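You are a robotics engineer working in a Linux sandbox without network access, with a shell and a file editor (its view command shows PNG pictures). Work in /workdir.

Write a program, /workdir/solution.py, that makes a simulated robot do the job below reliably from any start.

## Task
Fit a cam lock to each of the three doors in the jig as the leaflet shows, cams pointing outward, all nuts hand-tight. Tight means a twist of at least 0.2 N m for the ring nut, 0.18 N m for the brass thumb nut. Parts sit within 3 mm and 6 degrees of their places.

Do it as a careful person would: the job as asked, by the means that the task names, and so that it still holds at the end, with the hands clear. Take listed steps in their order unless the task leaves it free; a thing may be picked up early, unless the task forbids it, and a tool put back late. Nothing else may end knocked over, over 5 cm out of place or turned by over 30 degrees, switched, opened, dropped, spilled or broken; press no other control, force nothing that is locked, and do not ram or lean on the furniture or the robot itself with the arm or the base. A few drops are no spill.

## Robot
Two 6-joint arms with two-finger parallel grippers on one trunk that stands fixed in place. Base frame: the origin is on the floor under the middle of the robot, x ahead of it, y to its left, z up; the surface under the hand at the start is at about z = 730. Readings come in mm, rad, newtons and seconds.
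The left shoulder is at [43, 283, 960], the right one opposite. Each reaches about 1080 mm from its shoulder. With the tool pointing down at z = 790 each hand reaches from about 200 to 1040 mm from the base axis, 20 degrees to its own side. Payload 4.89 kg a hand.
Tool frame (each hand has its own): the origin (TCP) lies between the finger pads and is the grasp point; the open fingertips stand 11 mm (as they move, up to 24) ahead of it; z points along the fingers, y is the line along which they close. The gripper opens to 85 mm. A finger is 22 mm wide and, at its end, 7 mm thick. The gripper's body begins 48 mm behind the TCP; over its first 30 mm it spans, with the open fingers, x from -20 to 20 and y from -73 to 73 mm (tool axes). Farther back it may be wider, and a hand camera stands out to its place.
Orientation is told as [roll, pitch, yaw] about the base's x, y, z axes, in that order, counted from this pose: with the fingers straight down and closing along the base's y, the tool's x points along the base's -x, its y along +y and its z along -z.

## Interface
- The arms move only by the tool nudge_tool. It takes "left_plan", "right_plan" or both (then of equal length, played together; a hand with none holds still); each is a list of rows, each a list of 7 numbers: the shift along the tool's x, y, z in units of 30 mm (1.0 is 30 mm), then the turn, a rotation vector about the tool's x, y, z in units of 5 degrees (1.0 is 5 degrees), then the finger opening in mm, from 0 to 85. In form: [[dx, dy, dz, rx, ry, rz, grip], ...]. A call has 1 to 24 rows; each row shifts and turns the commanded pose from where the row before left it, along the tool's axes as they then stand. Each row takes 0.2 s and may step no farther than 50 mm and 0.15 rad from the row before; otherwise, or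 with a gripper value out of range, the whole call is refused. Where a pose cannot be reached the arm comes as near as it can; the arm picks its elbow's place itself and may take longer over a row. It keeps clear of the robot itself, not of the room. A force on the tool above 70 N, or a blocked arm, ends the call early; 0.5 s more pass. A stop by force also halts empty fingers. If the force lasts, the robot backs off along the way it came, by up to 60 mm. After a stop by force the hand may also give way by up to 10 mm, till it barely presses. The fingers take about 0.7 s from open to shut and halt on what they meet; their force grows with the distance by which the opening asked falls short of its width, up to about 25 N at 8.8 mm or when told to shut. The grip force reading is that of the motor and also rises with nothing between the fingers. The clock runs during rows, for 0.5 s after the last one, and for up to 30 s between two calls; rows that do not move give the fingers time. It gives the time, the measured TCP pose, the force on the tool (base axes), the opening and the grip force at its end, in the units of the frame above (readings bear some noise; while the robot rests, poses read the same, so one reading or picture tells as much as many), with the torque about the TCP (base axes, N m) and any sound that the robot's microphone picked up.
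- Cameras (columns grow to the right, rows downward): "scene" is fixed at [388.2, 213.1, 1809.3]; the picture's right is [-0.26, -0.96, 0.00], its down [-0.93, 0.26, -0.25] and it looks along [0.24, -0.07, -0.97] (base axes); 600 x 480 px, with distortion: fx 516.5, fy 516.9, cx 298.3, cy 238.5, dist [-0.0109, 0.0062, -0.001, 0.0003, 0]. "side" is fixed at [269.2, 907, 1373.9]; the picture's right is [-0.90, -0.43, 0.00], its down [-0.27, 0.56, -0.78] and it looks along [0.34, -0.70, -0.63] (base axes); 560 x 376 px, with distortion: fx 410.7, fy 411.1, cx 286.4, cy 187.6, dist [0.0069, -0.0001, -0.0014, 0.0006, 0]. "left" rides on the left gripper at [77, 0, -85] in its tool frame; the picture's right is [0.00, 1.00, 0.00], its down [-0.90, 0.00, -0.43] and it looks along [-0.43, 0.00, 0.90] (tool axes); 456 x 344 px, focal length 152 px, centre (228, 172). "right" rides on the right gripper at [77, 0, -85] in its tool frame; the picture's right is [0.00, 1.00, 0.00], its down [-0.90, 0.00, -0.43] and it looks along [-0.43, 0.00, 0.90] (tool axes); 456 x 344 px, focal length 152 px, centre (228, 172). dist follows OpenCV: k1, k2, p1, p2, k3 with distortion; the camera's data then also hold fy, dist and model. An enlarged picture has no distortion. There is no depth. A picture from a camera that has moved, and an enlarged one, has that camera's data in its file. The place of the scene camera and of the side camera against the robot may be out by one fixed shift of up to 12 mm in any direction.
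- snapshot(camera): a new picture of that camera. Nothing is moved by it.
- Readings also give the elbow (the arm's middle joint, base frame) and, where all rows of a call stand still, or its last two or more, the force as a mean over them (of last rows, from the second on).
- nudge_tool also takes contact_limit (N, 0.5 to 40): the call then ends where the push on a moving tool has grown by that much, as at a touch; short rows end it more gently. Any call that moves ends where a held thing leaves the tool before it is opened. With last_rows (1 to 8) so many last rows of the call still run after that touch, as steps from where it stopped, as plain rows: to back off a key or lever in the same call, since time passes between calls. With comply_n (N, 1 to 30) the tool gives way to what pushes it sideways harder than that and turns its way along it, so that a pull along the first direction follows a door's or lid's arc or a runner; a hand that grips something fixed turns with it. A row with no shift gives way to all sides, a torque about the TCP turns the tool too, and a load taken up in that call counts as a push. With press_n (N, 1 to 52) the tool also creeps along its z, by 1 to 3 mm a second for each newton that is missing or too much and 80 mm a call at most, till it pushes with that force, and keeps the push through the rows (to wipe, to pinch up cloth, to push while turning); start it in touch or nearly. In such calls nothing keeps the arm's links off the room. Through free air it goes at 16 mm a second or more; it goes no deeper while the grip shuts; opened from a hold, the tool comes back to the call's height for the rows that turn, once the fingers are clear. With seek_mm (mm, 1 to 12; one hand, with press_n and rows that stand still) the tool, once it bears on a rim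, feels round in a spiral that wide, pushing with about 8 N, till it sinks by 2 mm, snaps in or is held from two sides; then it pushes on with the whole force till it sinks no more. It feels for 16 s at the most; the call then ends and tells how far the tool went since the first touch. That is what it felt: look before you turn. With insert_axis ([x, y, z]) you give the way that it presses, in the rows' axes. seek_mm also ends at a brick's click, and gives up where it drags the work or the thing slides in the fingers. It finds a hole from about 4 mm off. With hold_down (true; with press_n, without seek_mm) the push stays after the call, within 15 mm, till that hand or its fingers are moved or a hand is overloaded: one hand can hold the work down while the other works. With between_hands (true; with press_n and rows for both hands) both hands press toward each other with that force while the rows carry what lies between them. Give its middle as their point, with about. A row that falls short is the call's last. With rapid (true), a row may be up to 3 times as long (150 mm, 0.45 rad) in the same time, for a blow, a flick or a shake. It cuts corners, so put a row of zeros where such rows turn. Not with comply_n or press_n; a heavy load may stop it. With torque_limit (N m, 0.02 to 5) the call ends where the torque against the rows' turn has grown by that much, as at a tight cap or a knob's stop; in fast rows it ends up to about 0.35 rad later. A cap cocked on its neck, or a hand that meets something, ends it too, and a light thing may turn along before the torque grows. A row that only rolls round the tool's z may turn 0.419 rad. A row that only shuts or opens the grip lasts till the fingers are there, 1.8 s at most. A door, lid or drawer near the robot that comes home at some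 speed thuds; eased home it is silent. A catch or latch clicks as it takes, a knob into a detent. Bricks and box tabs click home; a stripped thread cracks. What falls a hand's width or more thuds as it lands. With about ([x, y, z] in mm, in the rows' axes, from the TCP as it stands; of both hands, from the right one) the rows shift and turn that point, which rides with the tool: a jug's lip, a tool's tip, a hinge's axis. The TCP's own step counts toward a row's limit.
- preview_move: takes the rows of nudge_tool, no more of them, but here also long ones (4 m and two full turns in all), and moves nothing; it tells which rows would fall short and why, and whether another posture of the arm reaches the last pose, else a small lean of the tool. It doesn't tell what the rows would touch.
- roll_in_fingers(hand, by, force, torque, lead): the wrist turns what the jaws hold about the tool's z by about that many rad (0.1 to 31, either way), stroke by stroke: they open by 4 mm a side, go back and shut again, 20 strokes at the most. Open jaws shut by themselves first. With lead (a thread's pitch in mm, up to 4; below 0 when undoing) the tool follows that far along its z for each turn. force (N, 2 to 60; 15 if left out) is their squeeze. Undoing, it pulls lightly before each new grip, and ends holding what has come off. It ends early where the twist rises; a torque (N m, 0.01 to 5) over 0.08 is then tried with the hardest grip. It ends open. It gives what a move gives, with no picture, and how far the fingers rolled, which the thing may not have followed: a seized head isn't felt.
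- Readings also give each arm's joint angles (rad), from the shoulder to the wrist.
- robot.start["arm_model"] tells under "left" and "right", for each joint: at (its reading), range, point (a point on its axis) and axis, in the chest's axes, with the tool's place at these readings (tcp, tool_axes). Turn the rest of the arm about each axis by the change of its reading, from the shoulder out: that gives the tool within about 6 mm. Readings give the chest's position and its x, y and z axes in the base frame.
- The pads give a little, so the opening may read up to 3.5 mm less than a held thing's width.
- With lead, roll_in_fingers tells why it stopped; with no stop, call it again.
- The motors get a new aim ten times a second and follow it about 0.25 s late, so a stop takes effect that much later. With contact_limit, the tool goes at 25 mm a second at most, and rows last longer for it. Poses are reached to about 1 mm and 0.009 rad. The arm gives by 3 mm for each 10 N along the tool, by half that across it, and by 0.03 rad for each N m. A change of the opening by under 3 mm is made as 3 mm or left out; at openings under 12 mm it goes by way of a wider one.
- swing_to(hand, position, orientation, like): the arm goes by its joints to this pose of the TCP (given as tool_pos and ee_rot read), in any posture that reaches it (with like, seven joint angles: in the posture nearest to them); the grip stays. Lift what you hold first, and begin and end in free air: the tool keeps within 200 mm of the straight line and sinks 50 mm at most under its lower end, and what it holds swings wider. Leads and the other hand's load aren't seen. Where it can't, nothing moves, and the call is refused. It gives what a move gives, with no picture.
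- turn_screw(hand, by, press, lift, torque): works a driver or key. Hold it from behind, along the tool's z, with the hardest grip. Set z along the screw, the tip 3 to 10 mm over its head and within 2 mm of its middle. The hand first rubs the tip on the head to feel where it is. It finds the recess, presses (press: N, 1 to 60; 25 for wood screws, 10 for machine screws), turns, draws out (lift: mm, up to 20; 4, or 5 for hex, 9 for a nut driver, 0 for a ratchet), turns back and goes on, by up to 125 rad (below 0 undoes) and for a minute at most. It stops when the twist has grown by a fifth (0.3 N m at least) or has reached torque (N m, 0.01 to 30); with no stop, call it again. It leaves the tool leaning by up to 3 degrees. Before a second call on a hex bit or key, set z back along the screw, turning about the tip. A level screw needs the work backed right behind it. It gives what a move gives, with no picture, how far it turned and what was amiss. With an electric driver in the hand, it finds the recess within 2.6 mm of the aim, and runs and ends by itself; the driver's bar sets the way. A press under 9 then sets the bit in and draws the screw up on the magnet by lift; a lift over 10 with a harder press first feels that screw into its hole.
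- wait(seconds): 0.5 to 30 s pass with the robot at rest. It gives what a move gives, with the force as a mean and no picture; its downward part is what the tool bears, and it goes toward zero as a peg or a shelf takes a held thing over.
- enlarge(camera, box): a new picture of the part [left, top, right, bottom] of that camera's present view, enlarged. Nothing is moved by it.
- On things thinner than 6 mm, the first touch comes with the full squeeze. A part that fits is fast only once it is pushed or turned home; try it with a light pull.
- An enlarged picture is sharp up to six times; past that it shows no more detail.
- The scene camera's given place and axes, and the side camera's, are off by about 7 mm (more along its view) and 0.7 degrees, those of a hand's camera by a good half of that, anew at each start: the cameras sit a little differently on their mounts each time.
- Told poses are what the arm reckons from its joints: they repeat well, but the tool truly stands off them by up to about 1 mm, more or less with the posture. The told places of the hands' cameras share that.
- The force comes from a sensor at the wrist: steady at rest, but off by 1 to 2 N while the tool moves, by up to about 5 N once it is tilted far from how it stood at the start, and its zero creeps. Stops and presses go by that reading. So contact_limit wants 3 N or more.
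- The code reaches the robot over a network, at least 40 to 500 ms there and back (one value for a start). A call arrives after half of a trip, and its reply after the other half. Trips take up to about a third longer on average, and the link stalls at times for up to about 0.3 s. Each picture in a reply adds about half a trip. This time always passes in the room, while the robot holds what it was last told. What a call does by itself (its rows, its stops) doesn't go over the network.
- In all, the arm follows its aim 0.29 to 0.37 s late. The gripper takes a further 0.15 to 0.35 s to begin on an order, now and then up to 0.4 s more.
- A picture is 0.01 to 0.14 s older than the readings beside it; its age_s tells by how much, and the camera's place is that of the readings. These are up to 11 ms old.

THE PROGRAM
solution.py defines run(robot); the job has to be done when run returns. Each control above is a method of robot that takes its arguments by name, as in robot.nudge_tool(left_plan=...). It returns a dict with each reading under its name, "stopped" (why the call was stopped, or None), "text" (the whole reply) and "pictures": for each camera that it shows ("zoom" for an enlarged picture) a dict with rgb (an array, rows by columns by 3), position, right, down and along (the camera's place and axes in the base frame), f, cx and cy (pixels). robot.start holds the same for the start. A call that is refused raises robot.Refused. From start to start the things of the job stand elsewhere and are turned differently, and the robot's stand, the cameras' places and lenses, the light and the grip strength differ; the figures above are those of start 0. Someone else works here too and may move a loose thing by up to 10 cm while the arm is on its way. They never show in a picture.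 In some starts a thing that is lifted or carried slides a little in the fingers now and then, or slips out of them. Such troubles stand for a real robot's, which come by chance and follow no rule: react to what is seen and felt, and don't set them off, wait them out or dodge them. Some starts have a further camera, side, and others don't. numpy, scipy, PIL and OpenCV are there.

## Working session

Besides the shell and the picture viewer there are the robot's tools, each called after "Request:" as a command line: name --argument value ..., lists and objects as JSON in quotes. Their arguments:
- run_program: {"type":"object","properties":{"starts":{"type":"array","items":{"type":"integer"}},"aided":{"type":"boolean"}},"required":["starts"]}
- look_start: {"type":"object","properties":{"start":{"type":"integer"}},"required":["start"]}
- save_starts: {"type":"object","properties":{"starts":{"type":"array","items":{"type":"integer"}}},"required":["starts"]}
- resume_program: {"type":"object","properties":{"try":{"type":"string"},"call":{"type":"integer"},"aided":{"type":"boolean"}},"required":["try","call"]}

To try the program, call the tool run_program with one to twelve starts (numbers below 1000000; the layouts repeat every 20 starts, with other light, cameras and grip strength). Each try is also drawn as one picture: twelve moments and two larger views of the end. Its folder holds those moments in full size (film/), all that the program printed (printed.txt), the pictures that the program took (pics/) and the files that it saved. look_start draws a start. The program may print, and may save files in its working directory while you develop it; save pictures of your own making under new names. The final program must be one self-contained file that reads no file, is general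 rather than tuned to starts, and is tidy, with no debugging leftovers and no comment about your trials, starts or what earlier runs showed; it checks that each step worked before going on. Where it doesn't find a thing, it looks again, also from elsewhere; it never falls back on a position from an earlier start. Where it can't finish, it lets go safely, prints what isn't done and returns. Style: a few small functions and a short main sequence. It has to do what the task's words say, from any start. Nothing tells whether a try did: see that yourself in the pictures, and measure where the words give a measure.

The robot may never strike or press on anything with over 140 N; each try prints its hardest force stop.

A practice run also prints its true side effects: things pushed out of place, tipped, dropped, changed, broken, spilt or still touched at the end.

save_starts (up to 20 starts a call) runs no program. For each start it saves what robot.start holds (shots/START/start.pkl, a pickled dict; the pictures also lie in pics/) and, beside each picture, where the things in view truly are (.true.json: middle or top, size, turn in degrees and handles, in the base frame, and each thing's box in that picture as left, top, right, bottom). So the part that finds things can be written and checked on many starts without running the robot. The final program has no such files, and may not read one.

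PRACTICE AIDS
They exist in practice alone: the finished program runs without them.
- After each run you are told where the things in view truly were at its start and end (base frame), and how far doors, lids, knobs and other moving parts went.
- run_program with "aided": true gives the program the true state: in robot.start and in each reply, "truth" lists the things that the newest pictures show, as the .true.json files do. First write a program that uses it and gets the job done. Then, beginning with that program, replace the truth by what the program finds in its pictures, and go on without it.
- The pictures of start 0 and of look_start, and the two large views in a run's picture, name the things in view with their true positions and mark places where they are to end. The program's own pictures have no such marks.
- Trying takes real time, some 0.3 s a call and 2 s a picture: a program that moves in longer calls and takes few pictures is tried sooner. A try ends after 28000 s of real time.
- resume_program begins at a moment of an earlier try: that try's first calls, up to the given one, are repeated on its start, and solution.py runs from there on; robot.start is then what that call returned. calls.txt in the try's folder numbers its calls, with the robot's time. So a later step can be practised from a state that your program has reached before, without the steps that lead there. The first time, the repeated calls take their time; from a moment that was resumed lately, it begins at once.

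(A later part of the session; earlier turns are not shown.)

```bash
cd /workdir; cat src/e_parts.py src/f_bench.py
```

```text
# ---------------------------------------------------------------- the things of the job

def turns(tilts, step, spins=(0,)):
    """Turns that tip the z axis by these angles to all sides, step apart, each with these spins (degrees)."""
    return [turn(*heading(side) * tip * DEG) @ turn(z=spin * DEG) for tip in tilts for spin in spins
            for side in np.linspace(0, 2 * np.pi, int(360 * np.sin(tip * DEG) / step) + 1, endpoint=False)]


def level(spins):
    return turns([0], 1, spins)


@dataclass(eq=False)
class Kind:
    """A kind of part. Its frame lies in its foot, with z up and x across the faces by which it is gripped."""
    name: str
    shape: Shape
    turns: list         # the ways it may lie
    width: float        # between the gripped faces
    period: int         # degrees between equal grips about its axis
    tips: float         # height of the fingertips over its foot
    symmetry: int       # degrees between the ways in which it fits its seat
    seat: tuple         # its place in the frame of a pocket
    near: float         # the least support in close views
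    far: float          # the least support in a view from afar


BARREL = Kind('lock barrel', Shape([[disc(9, 0), disc(11.5, 2), disc(11.5, 4)],
                                    [disc(9, 4, flat=8), disc(9, 23.5, flat=8), disc(7.5, 25, flat=6.5)],
                                    [oblong(7.5, 7.5, 25), oblong(7.5, 7.5, 32)],
                                    [disc(2.9, 32, 16), disc(2.9, 42.5, 16), disc(2, 44, 16)]]),
              level(range(0, 180, 15)) + turns([18, 35, 52, 67, 83, 98], 9), 16, 180, 7, 180, (0, 0, -4), .26, .28)
DOOR = Kind('door', Shape([[oblong(58, 120, 0), oblong(58, 120, 10)]],
                          tops=[disc(9.35, 10, flat=8.35) - [0, 36, 0]], spacing=2.),
            level(range(0, 360, 4)), 58, 180, 2, 360, (0, 36, 0), .35, .3)
RING = Kind('ring nut', Shape([[disc(15, 0, 6), disc(15, 9, 6)]], tops=[disc(9.45, 9)], bottoms=[disc(9.45, 0)]),
            turns([0, 15, 30, 45], 15, range(0, 60, 12)), 26, 60, 2, 15, (0, 0, 10), .32, .43)
CAM = Kind('cam', Shape([rounded(20, 20, 8, 2.1), rounded(14, 30, 3, 1, y=-23)],
                        tops=[oblong(8.6, 8.6, 8), oblong(12.6, 27, 3.01, y=-23.8)], bottoms=[oblong(8.6, 8.6, 0)]),
           level(range(0, 360, 6)), 20, 180, .5, 360, (0, 0, 21), .31, .43)
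THUMB = Kind('thumb nut', Shape([[disc(12.2, 0), disc(13, 12)]], tops=[disc(3.3, 12, 16)], bottoms=[disc(3.3, 0, 16)]),
             turns([0, 15, 30, 45, 60, 75, 90], 15), 26, 45, 2.5, 15, (0, 0, 29), .32, .3)

STATIONS = (-100., 0., 100.)
JIG = Shape([], tops=[line for x in STATIONS for line in (oblong(30, 30, .5, x, 22), oblong(50, 8, .5, x, -72),
                                                          disc(13.2, 0) + [x, -36, 0])], spacing=2.)
JIG_BLOCKS = ([oblong(310, 156, 0)] + [oblong(28, 7, 5, x, 64) for x in STATIONS]
              + [oblong(6, 14, 5, x + a, b) for x in STATIONS for a in (-33, 33) for b in (-50, 50)])
MAT = Shape([], tops=[oblong(240, 200, 0)], spacing=4.)
LEAFLET = Shape([], tops=[oblong(420, 297, 0, y=148.5)], spacing=6.)


@dataclass(eq=False)
class Part:
    kind: Kind
    pose: np.ndarray
    hue: float = None       # of a door

    @property
    def middle(self):
        return apply(self.pose, self.kind.shape.middle)

    @property
    def points(self):
        return apply(self.pose, self.kind.shape.points)

    @property
    def planes(self):
        return self.kind.shape.planes(self.pose)


def best_fit(shape, views, guesses, others=(), reach=.4, **how):
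    """The best of the refined guesses, and its support."""
    poses = [refine(shape, views, guess, others=others, **how) for guess in guesses]
    return max(((pose, support(shape, views, pose, others, reach)) for pose in poses), key=lambda fit: fit[1])


def locate(kind, views, centre, extent, others=()):
    """The part of this kind that close views show near centre, or None."""
    cell = 2. if kind is DOOR else 1.4
    pose, backing = best_fit(kind.shape, views, search(kind.shape, views, kind.turns, centre, extent, cell, 8), others,
                             reaches=(2 * cell, 1.5 * cell, 1, .7, .5, .4))
    if kind is BARREL:
        pose, backing = best_fit(kind.shape, views, [pose @ spin for spin in level(range(0, 180, 30))], others,
                                 reaches=(1, .7, .5, .4))
    return Part(kind, pose) if backing > kind.near else None


def recognise(kind, view, spot):
    """The part of this kind that a view from afar shows at the spot, and its support."""
    hues, saturations = view.colours_at(spot, 10)
    brass, steel = np.mean((np.abs(hues - 45) < 15) & (saturations > .5)), np.mean(saturations < .3)
    if (brass if kind is THUMB else steel) < .3:
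        return None, 0.
    extent, crowd, fits = min(.8 * kind.shape.radius, 20), view.crowding(spot), []
    for guess in search(kind.shape, [view], kind.turns, spot, (extent, extent, 0), count=12 if kind is BARREL else 6):
        pose, backing = best_fit(kind.shape, [view], [guess], reach=.6, spread=(3, 3, 3, .1, .1, .3), reaches=(2.5, 2, 1.5, 1, .7))
        if kind is BARREL:
            axis = view.project(apply(pose, np.outer([5, 15, 25, 35], UP)))
            backing = np.sqrt(backing * np.clip(ndimage.map_coordinates(crowd, axis.T[::-1], order=1), 0, .45).mean())
        fits.append((Part(kind, pose), backing))
    return max(fits, key=lambda fit: fit[1])


# ---------------------------------------------------------------- the bench

class Relief:
    """The height of what stands on the bench, on a grid of 1 mm."""

    CORNER = np.array([100, -800])

    def __init__(self, table):
        self.heights = np.full((1200, 1800), table, np.float32)
        self.heights[BACK_WALL - self.CORNER[0]:] = self.heights[:, :SIDE_WALL - self.CORNER[1]] = table + 500
        self.heights[:, 1490:] = table + 80     # whatever lies beyond the doors

    def add(self, points):
        cells = points[:, :2] - self.CORNER
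        low = np.maximum(np.floor(cells.min(0)).astype(int), 0)
        patch = self.heights[low[0]:int(cells[:, 0].max()) + 2, low[1]:int(cells[:, 1].max()) + 2]
        mask = np.zeros(patch.shape, np.uint8)
        cv2.fillConvexPoly(mask, cv2.convexHull(np.rint((cells - low)[:, ::-1]).astype(np.int32)), 1)
        np.maximum(patch, mask * points[:, 2].max(), out=patch, casting='unsafe')

    def widened(self, margin):
        wider = copy.copy(self)
        wider.heights = cv2.dilate(self.heights, cv2.getStructuringElement(cv2.MORPH_ELLIPSE, (2 * margin + 1,) * 2))
        return wider

    def at(self, points):
        cells = np.clip(np.rint(points[..., :2] - self.CORNER).astype(int), 0, np.array(self.heights.shape) - 1)
        return self.heights[cells[..., 0], cells[..., 1]]

    def clearance(self, points):
        return (points[:, 2] - self.at(points)).min()


class Bench:
    """The two arms, and what is known of the things on the bench."""

    def __init__(self, robot):
        self.robot, self.scene = robot, Camera(robot, 'scene')
        self.arms = [Arm(robot, 'right'), Arm(robot, 'left')]
        self.working = None
        self.table = 730.
        self.jig, self.hues, self.fixtures = None, None, []
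        self.loose, self.fitted = [], [{} for _ in STATIONS]
        self.empty = []         # places where a close look found nothing
        self.awkward = []       # places where a part could not be gripped

    def seat(self, kind, station):
        return self.jig @ shift(STATIONS[station], -36, 0) @ shift(*kind.seat)

    def parts(self):
        return self.loose + [part for stack in self.fitted for part in stack.values()]

    def hiding(self, part, point=None, within=70):
        """The planes of the other parts near this one, or near a point."""
        point = part.middle if part else point
        return [planes for other in self.parts() if other is not part and distance(other.middle, point) < within
                for planes in other.planes]

    def relief(self, margin=0, without=None):
        relief = Relief(self.table)
        blocks = [apply(self.jig, corners) for corners in JIG_BLOCKS] if self.jig is not None else []
        for points in self.fixtures + blocks + [apply(part.pose, corners) + margin * UP for part in self.parts()
                                                if part is not without for corners in part.kind.shape.corners]:
            relief.add(points)
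        return relief.widened(margin)

    # -------- getting about

    def spare_height(self, arm, poses, relief):
        """By how much the hand and its load clear the tallest parts and all else that is known, at these poses."""
        spare = np.inf
        for pose in poses:
            points = arm.body(pose, round(max(arm.width, arm.grip)) + 2, 16)
            if arm.part:
                points = np.vstack([points, apply(pose @ arm.held, arm.part.kind.shape.points)])
            spare = min(spare, relief.clearance(points) - 5, points[:, 2].min() - self.table - 66)
        return spare

    def travel(self, arm, goal):
        """Rise as far as is needed, go across and come down on goal."""
        start, relief = arm.tool, self.relief(8)
        for height in min(start[2, 3], goal[2, 3]) + np.arange(0, 330, 8):
            tops = [shift(z=max(height - pose[2, 3], 0)) @ pose for pose in (start, goal)]
            if self.spare_height(arm, [tops[0]] + arm.path(*tops, 20), relief) >= 0:
                break
        else:
            raise Failed('no clear way')
        corners = [top for top, end in zip(tops, (start, goal)) if top[2, 3] > end[2, 3]]
        arm.go(*corners, goal)

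    def use(self, arm):
        """Clear the bench for this arm, or for the scene camera if it is None."""
        if self.working not in (arm, None):
            self.travel(self.working, self.working.parking)
        self.working = arm

    def close_views(self, arm, point, radius, roll=0., offsets=((45, 70), (-10, 0), (45, -70))):
        """Views of the point from several sides, with the last joint as near to roll as the room allows."""
        self.use(arm)
        relief, choices = self.relief(8), []
        for trial in [roll, *np.arange(-160, 161, 40) * DEG]:
            poses = [arm.over(point, (*offset, 45 + radius), roll=trial) for offset in offsets]
            lifts = [max(-self.spare_height(arm, [pose], relief), 0) for pose in poses]
            poses = [shift(z=lift + .1) @ pose for lift, pose in zip(lifts, poses)]
            choices.append((sum(not arm.reaches(pose) for pose in poses), max(lifts) / 30 + abs(trial - roll), poses))
        poses = [pose for pose in min(choices, key=lambda choice: choice[:2])[2] if arm.reaches(pose)]
        if len(poses) < 2:
            raise Failed('cannot get a look')
        if distance(poses[-1][:3, 3], arm.tool[:3, 3]) < distance(poses[0][:3, 3], arm.tool[:3, 3]):
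            poses.reverse()
        views = []
        for pose in poses:
            self.travel(arm, pose)
            views.append(arm.camera.look(point, radius))
        return views

    # -------- finding things

    def get_bearings(self):
        """Find the jig and what stands about, and make the three cameras agree."""
        for arm in self.arms:
            arm.go(shift(z=max(1000 - arm.tool[2, 3], 0)) @ arm.tool, arm.parking)
        overview = self.scene.look(np.array([650, 150, self.table]), 2000)
        close = self.find_jig(overview)
        self.find_leaflet(overview)
        seen = self.jig
        self.jig = mean_pose([self.calibrate(arm) for arm in self.arms])
        self.table = self.jig[2, 3] - 20
        start = shift(*(self.jig - seen)[:3, 3] @ close.told[:3, :3])
        x = align(JIG, [close], lambda x: [inverse(close.told @ start @ shift(*x[:3]) @ turn(*x[3:])) @ self.jig],
                  (9, 9, 9, .012, .012, .012), (5, 4, 3, 2, 1, .7))
        self.scene.fix = start @ shift(*x[:3]) @ turn(*x[3:])
        self.find_leaflet(overview)
        self.survey()
        self.fixtures += [apply(part.pose, oblong(120, 170, 0)) for part in self.loose if part.kind is DOOR]     # their rack
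        self.find_mat(overview)

    def find_jig(self, overview):
        woods = [blob for blob in overview.blobs(35, 14, .2, self.table + 20) if blob[0] > 9000 and 350 < blob[1][0] < 950]
        for _, middle in sorted(woods, key=lambda blob: abs(blob[0] - 48000)):
            view = self.scene.look(middle, 190)
            pose, backing = best_fit(JIG, [view], search(JIG, [view], level(range(0, 360, 2)), middle, (50, 50, 0), 2.),
                                     reach=1.5, spread=(5, 5, .01, .001, .001, .1), reaches=(5, 4, 3, 2, 1.5))
            if backing > .4:
                self.jig = pose
                self.hues = [np.median(wrap(view.colours_at(apply(pose, [x, 22, 0]), 10)[0] - 120, 360) + 120) for x in STATIONS]
                return view
        raise Failed('the jig was not found')

    def find_leaflet(self, overview):
        leaning = [turn(z=side * DEG) @ turn(x=58 * DEG) for side in range(-116, -63, 2)]
        centre = np.array([self.jig[0, 3] + 270, self.jig[1, 3], self.table + 126])
        pose, _ = best_fit(LEAFLET, [overview], search(LEAFLET, [overview], leaning, centre, (120, 120, 0), 5.), reach=4,
                           spread=(30, 30, 1, .01, .01, .1), reaches=(20, 15, 10, 8, 6, 4), axes=np.eye(4))
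        self.fixtures = [apply(pose, oblong(436, 4, 2, y=y)) for y in range(0, 303, 3)]

    def find_mat(self, overview):
        centre = np.r_[np.median([part.middle[:2] for part in self.loose if part.kind is not DOOR], 0), self.table + 8]
        pose, backing = best_fit(MAT, [overview], search(MAT, [overview], level(range(0, 180, 2)), centre, (90, 90, 0), 3.),
                                 reach=3, spread=(5, 5, .01, .001, .001, .05), reaches=(6, 5, 4, 3))
        if backing > .35:
            view = self.scene.look(pose[:3, 3], 170)
            pose = refine(MAT, [view], pose, (3, 3, .01, .001, .001, .02), (4, 3, 2, 1.5))
            self.fixtures.append(apply(pose, oblong(240, 200, 0)))

    def calibrate(self, arm):
        """Correct a hand camera's told pose by views of the jig's marks. Gives the jig's pose."""
        self.use(arm)
        near = min((apply(self.jig, [x, -20, 0]) for x in STATIONS), key=lambda point: distance(point, arm.shoulder))
        middle, across = (2 * near + self.jig[:3, 3]) / 3, arm.wrist(near, -UP)[2]
        self.travel(arm, arm.over(near, (0, 0, 180)))
        views = [arm.camera.look(middle, 130)]
        guesses = search(JIG, views, [frame(0 * UP, UP, self.jig[:3, 0]) @ spin for spin in level(range(-3, 4))],
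                         apply(self.jig, JIG.middle), (44, 44, 0), 2.)
        rough, _ = best_fit(JIG, views, guesses, reach=1.5, spread=(9, 9, 9, .001, .001, .05), reaches=(5, 4, 3, 2))
        for lean, roll in ((0, 140), (.55, 70), (-.55, 30), (.55, -30), (-.55, -70), (0, -140)):
            pose = arm.over(near, (20, 0, 105), lean * across - UP, roll * DEG)
            if arm.reaches(pose):
                self.travel(arm, pose)
                views.append(arm.camera.look(near, 85))

        def poses(x):
            return shift(*x[:3]) @ turn(*x[3:6]), rough @ shift(*x[6:9]) @ turn(z=x[9])

        def seen(x):
            fix, jig = poses(x)
            return [inverse(view.told @ fix) @ jig for view in views]
        x = align(JIG, views, seen, (5, 5, 5, .01, .01, .01, 9, 9, 9, .03), (12, 10, 8, 7, 6, 5, 4, 3, 2, 1.5, 1, .7, .5, .4))
        arm.camera.fix, jig = poses(x)
        if support(JIG, views, jig) < .4:
            raise Failed(f'the {arm.side} camera does not agree with itself')
        return jig

    def find_doors(self, view):
        for hue in self.hues:
            blobs = [blob for blob in view.blobs(hue, 7, .4, self.table + 26) if 2500 < blob[0] < 11000]
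            for _, middle in sorted(blobs, key=lambda blob: abs(blob[0] - 6500)):
                if all(part.hue != hue for part in self.parts()):
                    close = view.camera.look(middle, 110)
                    guesses = search(DOOR.shape, [close], DOOR.turns, middle - 5 * UP, (36, 36, 0), 2.)
                    pose, backing = best_fit(DOOR.shape, [close], guesses, reach=1, spread=(4, 4, .1, .01, .01, .1),
                                             reaches=(4, 3, 2, 1), axes=np.eye(4))
                    if backing > DOOR.far:
                        self.loose.append(Part(DOOR, pose, hue))

    def inspect(self, arm, part):
        """Measure a loose part and its close neighbours with a hand camera. Gives the views."""
        neighbours = [other for other in self.loose if other is not part and DOOR not in (part.kind, other.kind)
                      and distance(other.points, part.middle).min() < 38]
        views = self.close_views(arm, part.middle, part.kind.shape.radius + (32 if neighbours else 18))
        for thing in [part] + neighbours:
            found = locate(thing.kind, views, thing.middle, (16, 16, 10), self.hiding(thing) if thing is not part else ())
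            if found:
                thing.pose = found.pose
            elif thing is part:
                self.loose.remove(part)
                self.empty.append(part.middle)
                raise Failed(f'the {part.kind.name} is not where it was seen')
        return views

    def missing(self):
        return [kind for kind in (DOOR, THUMB, RING, CAM, BARREL) if sum(part.kind is kind for part in self.parts()) < 3]

    def scan(self, camera, tile, highest, strictness):
        """Find missing small parts in one tile of the bench, where nothing that is known stands above highest."""
        view, relief, around = camera.look(tile, 130), self.relief(), self.relief(8)
        spots = [spot for spot in view.spots(tile) if np.abs(spot - tile).max() < 80 and around.at(spot) < highest
                 and sum(distance(spot[:2], place[:2]) < 22 for place in self.empty) < 2]
        for kind in [kind for kind in self.missing() if kind is not DOOR]:
            small = [part for part in self.parts() if part.kind is not DOOR]
            found = [recognise(kind, view, spot) for spot in spots
                     if all(distance(spot[:2], part.points[:, :2]).min() > 9 for part in small)]
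            for part, backing in sorted(found, key=lambda fit: -fit[1]):
                if backing > strictness * kind.far and kind in self.missing():
                    ground = max(np.median(relief.at(part.points)), self.table + 8)
                    ray = part.middle - view.pose[:3, 3]
                    part.pose = shift(*ray / ray[2] * (ground - part.points[:, 2].min())) @ part.pose
                    if all(distance(part.middle, other.middle) > 18 for other in self.parts()):
                        self.loose.append(part)

    def survey(self, known=()):
        """Find the loose parts: with the scene camera on the bench, then on the jig too, then with the hand cameras."""
        self.use(None)
        self.loose = list(known)
        self.find_doors(self.scene.look(self.jig[:3, 3], 2000))
        tiles = np.array(list(itertools.product(range(400, 1000, 150), range(-420, 700, 150), [self.table + 15])))
        tiles = sorted(tiles, key=lambda tile: distance(tile[:2], [650, self.jig[1, 3] - 270]))
        for highest, strictness in ((self.table + 19, 1), (self.table + 70, .9)):
            for tile in tiles:
                if set(self.missing()) - {DOOR}:
                    self.scan(self.scene, tile, highest, strictness)
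        for tile in tiles[::-1] if DOOR in self.missing() else tiles:
            arm = min(self.arms, key=lambda arm: distance(arm.shoulder, tile))
            lookout = arm.over(tile, (0, 0, 160))
            if self.missing() and arm.reaches(lookout) and self.spare_height(arm, [lookout], self.relief(8)) > 0:
                self.use(arm)
                self.travel(arm, lookout)
                self.find_doors(arm.camera.look(tile, 300))
                self.scan(arm.camera, tile, self.table + 70, .9)
```

```bash
cd /workdir; cat src/g_grasp.py src/h_fit.py src/h_nuts.py src/i_main.py
```

```text
# ---------------------------------------------------------------- picking up and putting down

APPROACH = shift(z=-35)     # from where the hand goes straight for a part


@dataclass
class Grasp:
    tool: np.ndarray        # in the frame of the part
    opening: int


def grip_pose(kind, lean, aside=0.):
    """The tool pose, in the frame of a part, with the fingers leaning against its axis and moved aside."""
    sine, cosine = np.sin(lean * DEG), np.cos(lean * DEG)
    tips = frame((0, 3 * sine, kind.tips + 11 * abs(sine)), np.array([0, sine, -cosine]), np.array([0, cosine, sine]))
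    return tips @ shift(np.copysign(aside, lean), 0, -fingertip(kind.width))


def plan_grasp(bench, arm, part, period, leans, asides=(0,), suits=lambda held: True):
    """The easiest of these grasps that touches nothing else, or None."""
    kind, choices = part.kind, []
    for spin, lean, aside in itertools.product(level(range(0, 360, period)), leans, asides):
        grip = spin @ grip_pose(kind, lean, aside)
        tool = part.pose @ grip
        slant = np.pi - tilt(tool)
        if slant < 54 * DEG and arm.reaches(tool) and arm.reaches(tool @ APPROACH) and suits(inverse(grip)):
            cost = 2 * slant + abs(lean) / 60 + aside / 3 + 6 * abs(tool[2, 1]) + abs(arm.roll(tool)) / 3
            choices += [(cost + .7 * slack + (spare < 12) + (margin < 4), margin,
                         Grasp(grip @ shift(z=-slack), kind.width + spare))
                        for slack, spare, margin in itertools.product(range(4), (12, 7), (4, 1))]
    reliefs = {margin: bench.relief(margin, without=part) for margin in (4, 1)}
    for _, margin, grasp in sorted(choices, key=lambda choice: choice[0]):
        if all(reliefs[margin].clearance(arm.body(part.pose @ grasp.tool @ shift(z=-back), grasp.opening, kind.width)) > .7
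               for back in (0, 8, 17, 26, 35)):
            return grasp
    return None


def pick_up(bench, arm, part, grasp, views):
    """Go to the part, see that it is still there, and grip it."""
    kind, others = part.kind, bench.hiding(part)
    arm.grip = grasp.opening
    bench.travel(arm, part.pose @ grasp.tool @ APPROACH)
    view = arm.camera.look(part.middle, kind.shape.radius + 12)
    part.pose = refine(kind.shape, views + [view], part.pose, (1, 1, 1, .02, .02, .02), (1, .7, .5, .4), others)
    if support(kind.shape, [view], part.pose, others) < .6 * kind.near:
        raise Failed(f'the {kind.name} is no longer where it was')
    goal = part.pose @ grasp.tool
    arm.settle(goal @ APPROACH, .5)
    arm.move(goal, step=4, contact_limit=6)
    if distance(arm.tool[:3, 3], goal[:3, 3]) > 3:
        raise Failed(f'something is in the way of the {kind.name}')
    missed = (inverse(arm.tool) @ goal)[:3, 3]
    arm.set_grip(0)
    if not -2.6 < arm.width - kind.width < 3:
        arm.set_grip(grasp.opening)
        raise Failed(f'the fingers did not close on the {kind.name}')
    bench.loose.remove(part)
    arm.part, arm.held = part, shift(missed[0], 0, missed[2]) @ inverse(grasp.tool)


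def check_hold(arm):
    """See whether the part is still in the fingers, and how it sits there."""
    kind, expected = arm.part.kind, arm.tool @ arm.held
    if arm.width < kind.width - 3:
        raise Failed(f'the {kind.name} slipped out of the fingers')
    middle = apply(expected, kind.shape.middle)
    views = [arm.camera.look(middle, kind.shape.radius + 12)]
    pose, backing = best_fit(kind.shape, views, [expected], spread=(.5, .3, .5, .003, .02, .003),
                             reaches=(1, .7, .5, .4), axes=arm.tool)
    slides = [shift(*middle) @ turn(*arm.tool[:3, 1] * tip * DEG) @ shift(*-middle + arm.tool[:3, :3] @ [x, 0, z]) @ expected
              for x, z, tip in itertools.product((-3, 0, 3), (0, 3, 6), (-12, 0, 12))]
    slid, more = best_fit(kind.shape, views, slides, spread=(3, .3, 3, .003, .15, .003), reaches=(2, 1, .7, .4), axes=arm.tool)
    arm.held = inverse(arm.tool) @ (slid if more > 1.25 * backing else pose)


def let_go(arm, opening):
    """Open the fingers and draw them back."""
    arm.part = None
    arm.set_grip(opening)
    arm.go(arm.tool @ APPROACH)


def free_places(bench, near):
    """Points on the bare bench that both arms reach with ease, nearest first."""
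    relief = bench.relief(48)
    places = [np.array([x, y, bench.table]) for x in range(400, 720, 20) for y in range(-300, 320, 20)]
    places = [place for place in places if relief.at(place) < bench.table + 1
              and all(arm.stretch(arm.hand(place + 60 * UP)) < 735 for arm in bench.arms)]
    return sorted(places, key=lambda place: distance(place, near))


def put_down(bench, arm):
    """Stand the held part on the bare bench or, where the grasp forbids that, lay it there, foot away from the robot."""
    part, relief = arm.part, bench.relief(8)
    rests = level(range(0, 360, 20))
    if tilt(arm.held) < 110 * DEG:
        rests = [side @ turn(y=-98 * DEG) @ spin for side in level((-70, -35, 0, 35, 70)) for spin in level(range(0, 360, 6))]
    rests = [shift(z=-apply(rest, part.kind.shape.points)[:, 2].min()) @ rest @ inverse(arm.held) for rest in rests]

    def possible(goal):
        return (all(map(arm.reaches, (goal, shift(z=90) @ goal, goal @ APPROACH))) and tilt(goal) > 108 * DEG
                and all(relief.clearance(arm.body(pose, part.kind.width + 14, part.kind.width)) > -4
                        for pose in (goal, goal @ APPROACH)))

    def bother(goal):
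        return (np.linalg.norm(rotation_vector(inverse(arm.tool) @ goal)) + abs(arm.roll(goal)) / 2 - 20 * tilt(goal)
                + 2 * abs(arm.wrist(goal[:3, 3], goal[:3, 2])[2] @ goal[:3, 2]))
    goals = (goal for place in free_places(bench, arm.tool[:3, 3])
             for goal in sorted((shift(*place) @ rest for rest in rests), key=bother) if possible(goal))
    goal = next(goals, None)
    if goal is None:
        raise Failed(f'there is no room for the {part.kind.name}')
    bench.travel(arm, shift(z=16) @ goal)
    arm.move(shift(z=-8) @ goal, step=2, contact_limit=4)
    part.pose = arm.tool @ arm.held
    bench.loose.append(part)
    let_go(arm, part.kind.width + 14)


# ---------------------------------------------------------------- fitting the parts

def fitting_pose(arm, kind, seat, held):
    """The tool pose that brings a part, held so, to its seat, or None."""
    poses = [seat @ spin @ inverse(held) for spin in level(range(0, 360, kind.symmetry))]
    return min((pose for pose in poses if arm.reaches(pose) and arm.reaches(shift(z=55) @ pose)),
               key=lambda pose: abs(arm.roll(pose) + 45 * DEG), default=None)


def effort(arm, point):
    return arm.stretch(arm.hand(point + 70 * UP))


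def choose(bench, kind, station):
    """The next part for a station, the arm that is to fit it, and the arm that can pick it up."""
    seat = bench.seat(kind, station)[:3, 3]
    parts = [part for part in bench.loose if part.kind is kind and part.hue in (None, bench.hues[station])]
    if not parts:
        raise Failed(f'no {kind.name} was found')

    def trouble(arm, part):
        return (3 * max(effort(arm, seat) - 760, 0) + max(effort(arm, part.middle) - 750, 0) + 20 * (arm is not bench.working)
                + 20 * (tilt(part.pose) > .4) + effort(arm, part.middle) / 100
                + 60 * sum(distance(part.middle, place) < 15 for place in bench.awkward))
    fitter, part = min(itertools.product(bench.arms, parts), key=lambda pair: trouble(*pair))
    nearest = min(bench.arms, key=lambda arm: effort(arm, part.middle))
    return part, fitter, fitter if effort(fitter, part.middle) < 780 else nearest


def stand_up(bench, arm, part, views):
    """Move a part that lies awkwardly, with whichever arm can grip it, to where it is easier to take."""
    period = 10 if part.kind is BARREL and tilt(part.pose) > 10 * DEG else 15 if part.kind is THUMB else part.kind.period
    for leans in (range(-30, 67, 6), [*range(72, 115, 6), *range(-114, -71, 6)]):
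        for picker in sorted(bench.arms, key=lambda other: other is not arm):
            grasp = plan_grasp(bench, picker, part, period, leans, (0, 4, 7))
            if grasp and (picker is arm or effort(picker, part.middle) < 780):
                pick_up(bench, picker, part, grasp, views if picker is arm else bench.inspect(picker, part))
                return put_down(bench, picker)
    bench.awkward.append(part.middle)
    raise Failed(f'there is no way to grip the {part.kind.name}')


def fetch(bench, kind, station):
    """Pick up a part in a grasp in which it can be fitted. Gives the arm that holds it."""
    part, fitter, arm = choose(bench, kind, station)
    for _ in range(4):
        views = bench.inspect(arm, part)
        if arm is fitter and (kind is not BARREL or tilt(part.pose) < 10 * DEG):
            grasp = plan_grasp(bench, arm, part, kind.period, [0],
                               suits=lambda held: fitting_pose(arm, kind, bench.seat(kind, station), held) is not None)
            if grasp:
                pick_up(bench, arm, part, grasp, views)
                return arm
        stand_up(bench, arm, part, views)
        arm = fitter
    raise Failed(f'the {kind.name} does not stand')


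def sight_seat(bench, arm, station):
    """Look past the held part at its station. Gives the part's pose where it enters, and where it ends."""
    kind, stack = arm.part.kind, bench.fitted[station]
    roll = arm.roll(fitting_pose(arm, kind, bench.seat(kind, station), arm.held))
    pocket, on_jig = bench.seat(BARREL, station), kind in (BARREL, DOOR)
    views = bench.close_views(arm, pocket[:3, 3] + (10 if on_jig else 30) * UP, 62 if on_jig else 30, roll, ((35, 65), (35, -65)))
    jig = bench.jig
    if on_jig:
        jig = refine(JIG, views, jig, (1, 1, 1, .001, .001, .002), (2, 1.5, 1, .7, .5, .4), bench.hiding(None, pocket[:3, 3], 150))
    seat = jig @ inverse(bench.jig) @ bench.seat(kind, station)
    if kind is BARREL:
        return seat, seat
    base = stack[CAM if kind is THUMB else BARREL]
    others = bench.hiding(base)
    base.pose, backing = best_fit(base.kind.shape, views, [base.pose], others, spread=(1, 1, .5, .01, .01, .05),
                                  reaches=(2, 1.5, 1, .7, .5, .4))
    if backing < .7 * base.kind.near:
        raise Failed(f'the {base.kind.name} is not where it was put')
    axis = apply(base.pose, [0, 0, 28 if base.kind is BARREL else 8])
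    entry = shift(*(axis - pocket[:3, 3])[:2]) @ bench.seat(kind, station)
    if kind is CAM:
        entry = entry @ turn(z=wrap(yaw(base.pose) - yaw(entry), np.pi) / 2)
    return entry, seat if kind is DOOR else entry


def height_over(arm, seat):
    return (arm.tool @ arm.held - seat)[2, 3]


def mount(bench, arm, station):
    """Lower the held part to its seat, or a nut to the start of its thread."""
    kind = arm.part.kind
    entry, seat = sight_seat(bench, arm, station)
    hover = shift(z=bench.table + 68 - seat[2, 3])
    bench.travel(arm, hover @ fitting_pose(arm, kind, entry, arm.held))
    check_hold(arm)
    first, last = (fitting_pose(arm, kind, pose, arm.held) for pose in (entry, seat))
    if first is None or last is None or np.pi - tilt(last) > 8 * DEG:
        raise Failed(f'the {kind.name} has turned in the fingers')
    arm.settle(hover @ first)
    arm.move(shift(z=12) @ first, shift(z=7) @ last, shift(z=-3) @ last, step=1.5, contact_limit=4)
    leeway = 2.5 + (THREADS[kind].length if kind in THREADS else 0)
    if height_over(arm, seat) > leeway:
        arm.play([], rest=3, press_n=8, seek_mm=3)
    if abs(height_over(arm, seat)) > leeway:
        arm.go(hover @ last)
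        raise Failed(f'the {kind.name} does not go home')


# ---------------------------------------------------------------- nuts

@dataclass
class Thread:
    pitch: float
    length: float       # from where the nut takes to its seat
    torque: float       # to which it is tightened; the ring nut has to hold the barrel against the thumb nut's
    stiffness: float    # N m for each degree of tightening
    press: dict         # the push that keeps the barrel from turning with the nut


THREADS = {RING: Thread(1.5, 9, .42, .035, {'press_n': 15}), THUMB: Thread(1., 6, .26, .014, {})}
BARREL_LEAD = 3 * DEG       # tightening the nuts takes the barrel a little way clockwise


def twist(arm):
    return float(arm.read('ft_torque')[2])


def regrip(arm, kind, centre, roll):
    """Open the fingers, turn them by whole flats to just over this roll and shut them at centre. Gives the idle twist."""
    arm.set_grip(kind.width + 12)
    arm.spin((roll - arm.roll(arm.tool)) // -(kind.period * DEG) * -kind.period * DEG)
    arm.go(frame(centre, -UP, arm.tool[:3, 0]), rest=1)
    idle = twist(arm)
    arm.set_grip(0)
    if not -3 < arm.width - kind.width < 4.5:
        raise Failed(f'the fingers did not close on the {kind.name}')
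    return idle


def run_down(arm, kind, end):
    """Turn the gripped nut, stroke by stroke, till it meets its seat with the TCP at end."""
    thread = THREADS[kind]
    left = min(arm.tool[2, 3] - end[2], thread.length)
    for _ in range(11):
        before = arm.roll(arm.tool)
        stopped = arm.spin(160 * DEG - before, .23, press_n=4, torque_limit=.08)
        left -= thread.pitch * (arm.roll(arm.tool) - before) / (2 * np.pi)
        if stopped and left < 2:
            return
        regrip(arm, kind, end + max(left, 0) * UP, -165 * DEG)
    raise Failed(f'the {kind.name} does not take')


def barrel_error(bench, arm, station):
    """By how much the barrel in the gripped ring nut stands anticlockwise of its place."""
    seat, ring = (bench.seat(kind, station) for kind in (BARREL, RING))
    barrel = bench.fitted[station][BARREL]
    views = [arm.camera.look(apply(seat, 30 * UP), 20)]
    others = bench.hiding(barrel) + RING.shape.planes(frame(ring[:3, 3], UP, arm.tool[:3, 1]))
    guesses = [frame(barrel.pose[:3, 3], UP, seat[:3, 0]) @ spin for spin in level(range(-24, 25, 8))]
    barrel.pose, _ = best_fit(BARREL.shape, views, guesses, others, spread=(1, 1, .3, .003, .003, .1),
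                              reaches=(2, 1.5, 1, .7, .5, .4, .3))
    return wrap(yaw(barrel.pose) - yaw(seat), np.pi)


def straighten_barrel(bench, arm, station):
    """Loosen the gripped ring nut, which then takes the barrel along, and turn the barrel straight."""
    arm.spin(-28 * DEG, .1, rest=2)
    for _ in range(6):
        error = barrel_error(bench, arm, station) - BARREL_LEAD
        if abs(error) < 1 * DEG:
            break
        arm.spin(error, .1, rest=2)


def tighten(arm, kind, idle):
    """Tighten the gripped nut in small steps, to its torque or nearly so if the fingers begin to give."""
    thread = THREADS[kind]
    arm.play([], rest=3, **thread.press)
    for _ in range(22):
        share = (twist(arm) - idle) / thread.torque
        if share > (.8 if arm.width > kind.width + .7 else 1):
            return
        arm.spin(np.clip((1.05 - share) * thread.torque / thread.stiffness, 1.5, 7) * DEG, **thread.press)
    raise Failed(f'the {kind.name} does not get tight')


def screw_down(bench, arm, station):
    """Screw the gripped nut hand-tight, with the barrel straight."""
    kind, arm.part = arm.part.kind, None
    end = np.r_[arm.tool[:2, 3], bench.seat(kind, station)[2, 3] + kind.tips + fingertip(kind.width)]
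    run_down(arm, kind, end)
    for _ in range(4):
        idle = regrip(arm, kind, end, -70 * DEG)
        if kind is RING:
            straighten_barrel(bench, arm, station)
        tighten(arm, kind, idle)
        arm.set_grip(kind.width + 12)
        if kind is THUMB or abs(barrel_error(bench, arm, station) - DEG) < 3 * DEG:
            return
    raise Failed('the barrel does not stay straight')


# ---------------------------------------------------------------- the job

def fitter_for(bench, station):
    """The arm at work if it reaches the station well, else the nearer one."""
    seat = bench.seat(BARREL, station)[:3, 3]
    return min(bench.arms, key=lambda arm: max(effort(arm, seat), 765) + (arm is not bench.working))


def look_at_station(bench, kind, station):
    """The part of this kind that lies on or over its seat, or None."""
    arm = fitter_for(bench, station)
    middle = apply(bench.seat(kind, station), kind.shape.middle) + 6 * UP
    views = bench.close_views(arm, middle, kind.shape.radius + 16, arm.roll(arm.tool))
    part = locate(kind, views, middle, (8, 8, 12), bench.hiding(None, middle))
    if part and kind is DOOR:
        part.hue = bench.hues[station]
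    return part


def sits(bench, part, station, above=0.):
    """Whether the part is on its seat, or straight over it by no more than above."""
    error = inverse(bench.seat(part.kind, station)) @ part.pose
    return (np.hypot(*error[:2, 3]) < 2.8 and -2 < error[2, 3] < 2 + above and tilt(error) < (12 if part.kind is CAM else 4 + above) * DEG
            and (part.kind in THREADS or abs(wrap(yaw(error) / DEG, part.kind.symmetry)) < 6))


def make_safe(bench):
    """Put down what is held, open the fingers and lift them clear."""
    arm = bench.working
    if arm and arm.part and arm.width > arm.part.kind.width - 3:
        put_down(bench, arm)
    elif arm:
        let_go(arm, max(arm.grip, arm.width + 10, 30))


def take_again(bench, part):
    """Grip a nut that is already on its thread."""
    arm = bench.working
    grasp = plan_grasp(bench, arm, part, part.kind.period, [0])
    if not grasp:
        raise Failed(f'there is no way to grip the {part.kind.name}')
    bench.loose.append(part)
    pick_up(bench, arm, part, grasp, [])


def fit(bench, kind, station):
    """Bring a part of this kind to its seat, and see that it is there."""
    part = None
    for attempt in range(8):
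        try:
            if attempt:
                make_safe(bench)
                part = look_at_station(bench, kind, station)
                if not (part and sits(bench, part, station, THREADS[kind].length if kind in THREADS else 0)):
                    bench.survey([part] if part else [])
                    part = None
            if not part:
                mount(bench, fetch(bench, kind, station), station)
            elif kind in THREADS:
                take_again(bench, part)
            if kind in THREADS:
                screw_down(bench, bench.working, station)
            let_go(bench.working, kind.width + 12)
            part = look_at_station(bench, kind, station)
            if not (part and sits(bench, part, station)):
                raise Failed(f'the {kind.name} is not on its seat')
            bench.fitted[station][kind] = part
            return
        except Failed as trouble:
            print(f'Trying again: {trouble}.')
    raise Failed(f'the {kind.name} of door {station + 1} could not be fitted')


def run(robot):
    bench, order = Bench(robot), (BARREL, DOOR, RING, CAM, THUMB)
    try:
        bench.get_bearings()
        stations = sorted(range(3), key=lambda station: -effort(bench.arms[0], bench.seat(BARREL, station)[:3, 3]))
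        for kind, station in itertools.product(order, stations):
            fit(bench, kind, station)
        bench.use(None)
        print('All three locks are fitted.')
    except (Failed, robot.Refused) as trouble:
        print(f'Stopped: {trouble}. Not done:', ', '.join(
            f'{kind.name} {station + 1}' for kind in order for station in range(3) if kind not in bench.fitted[station]))
        with contextlib.suppress(Failed, robot.Refused):
            make_safe(bench)
            bench.use(None)
```

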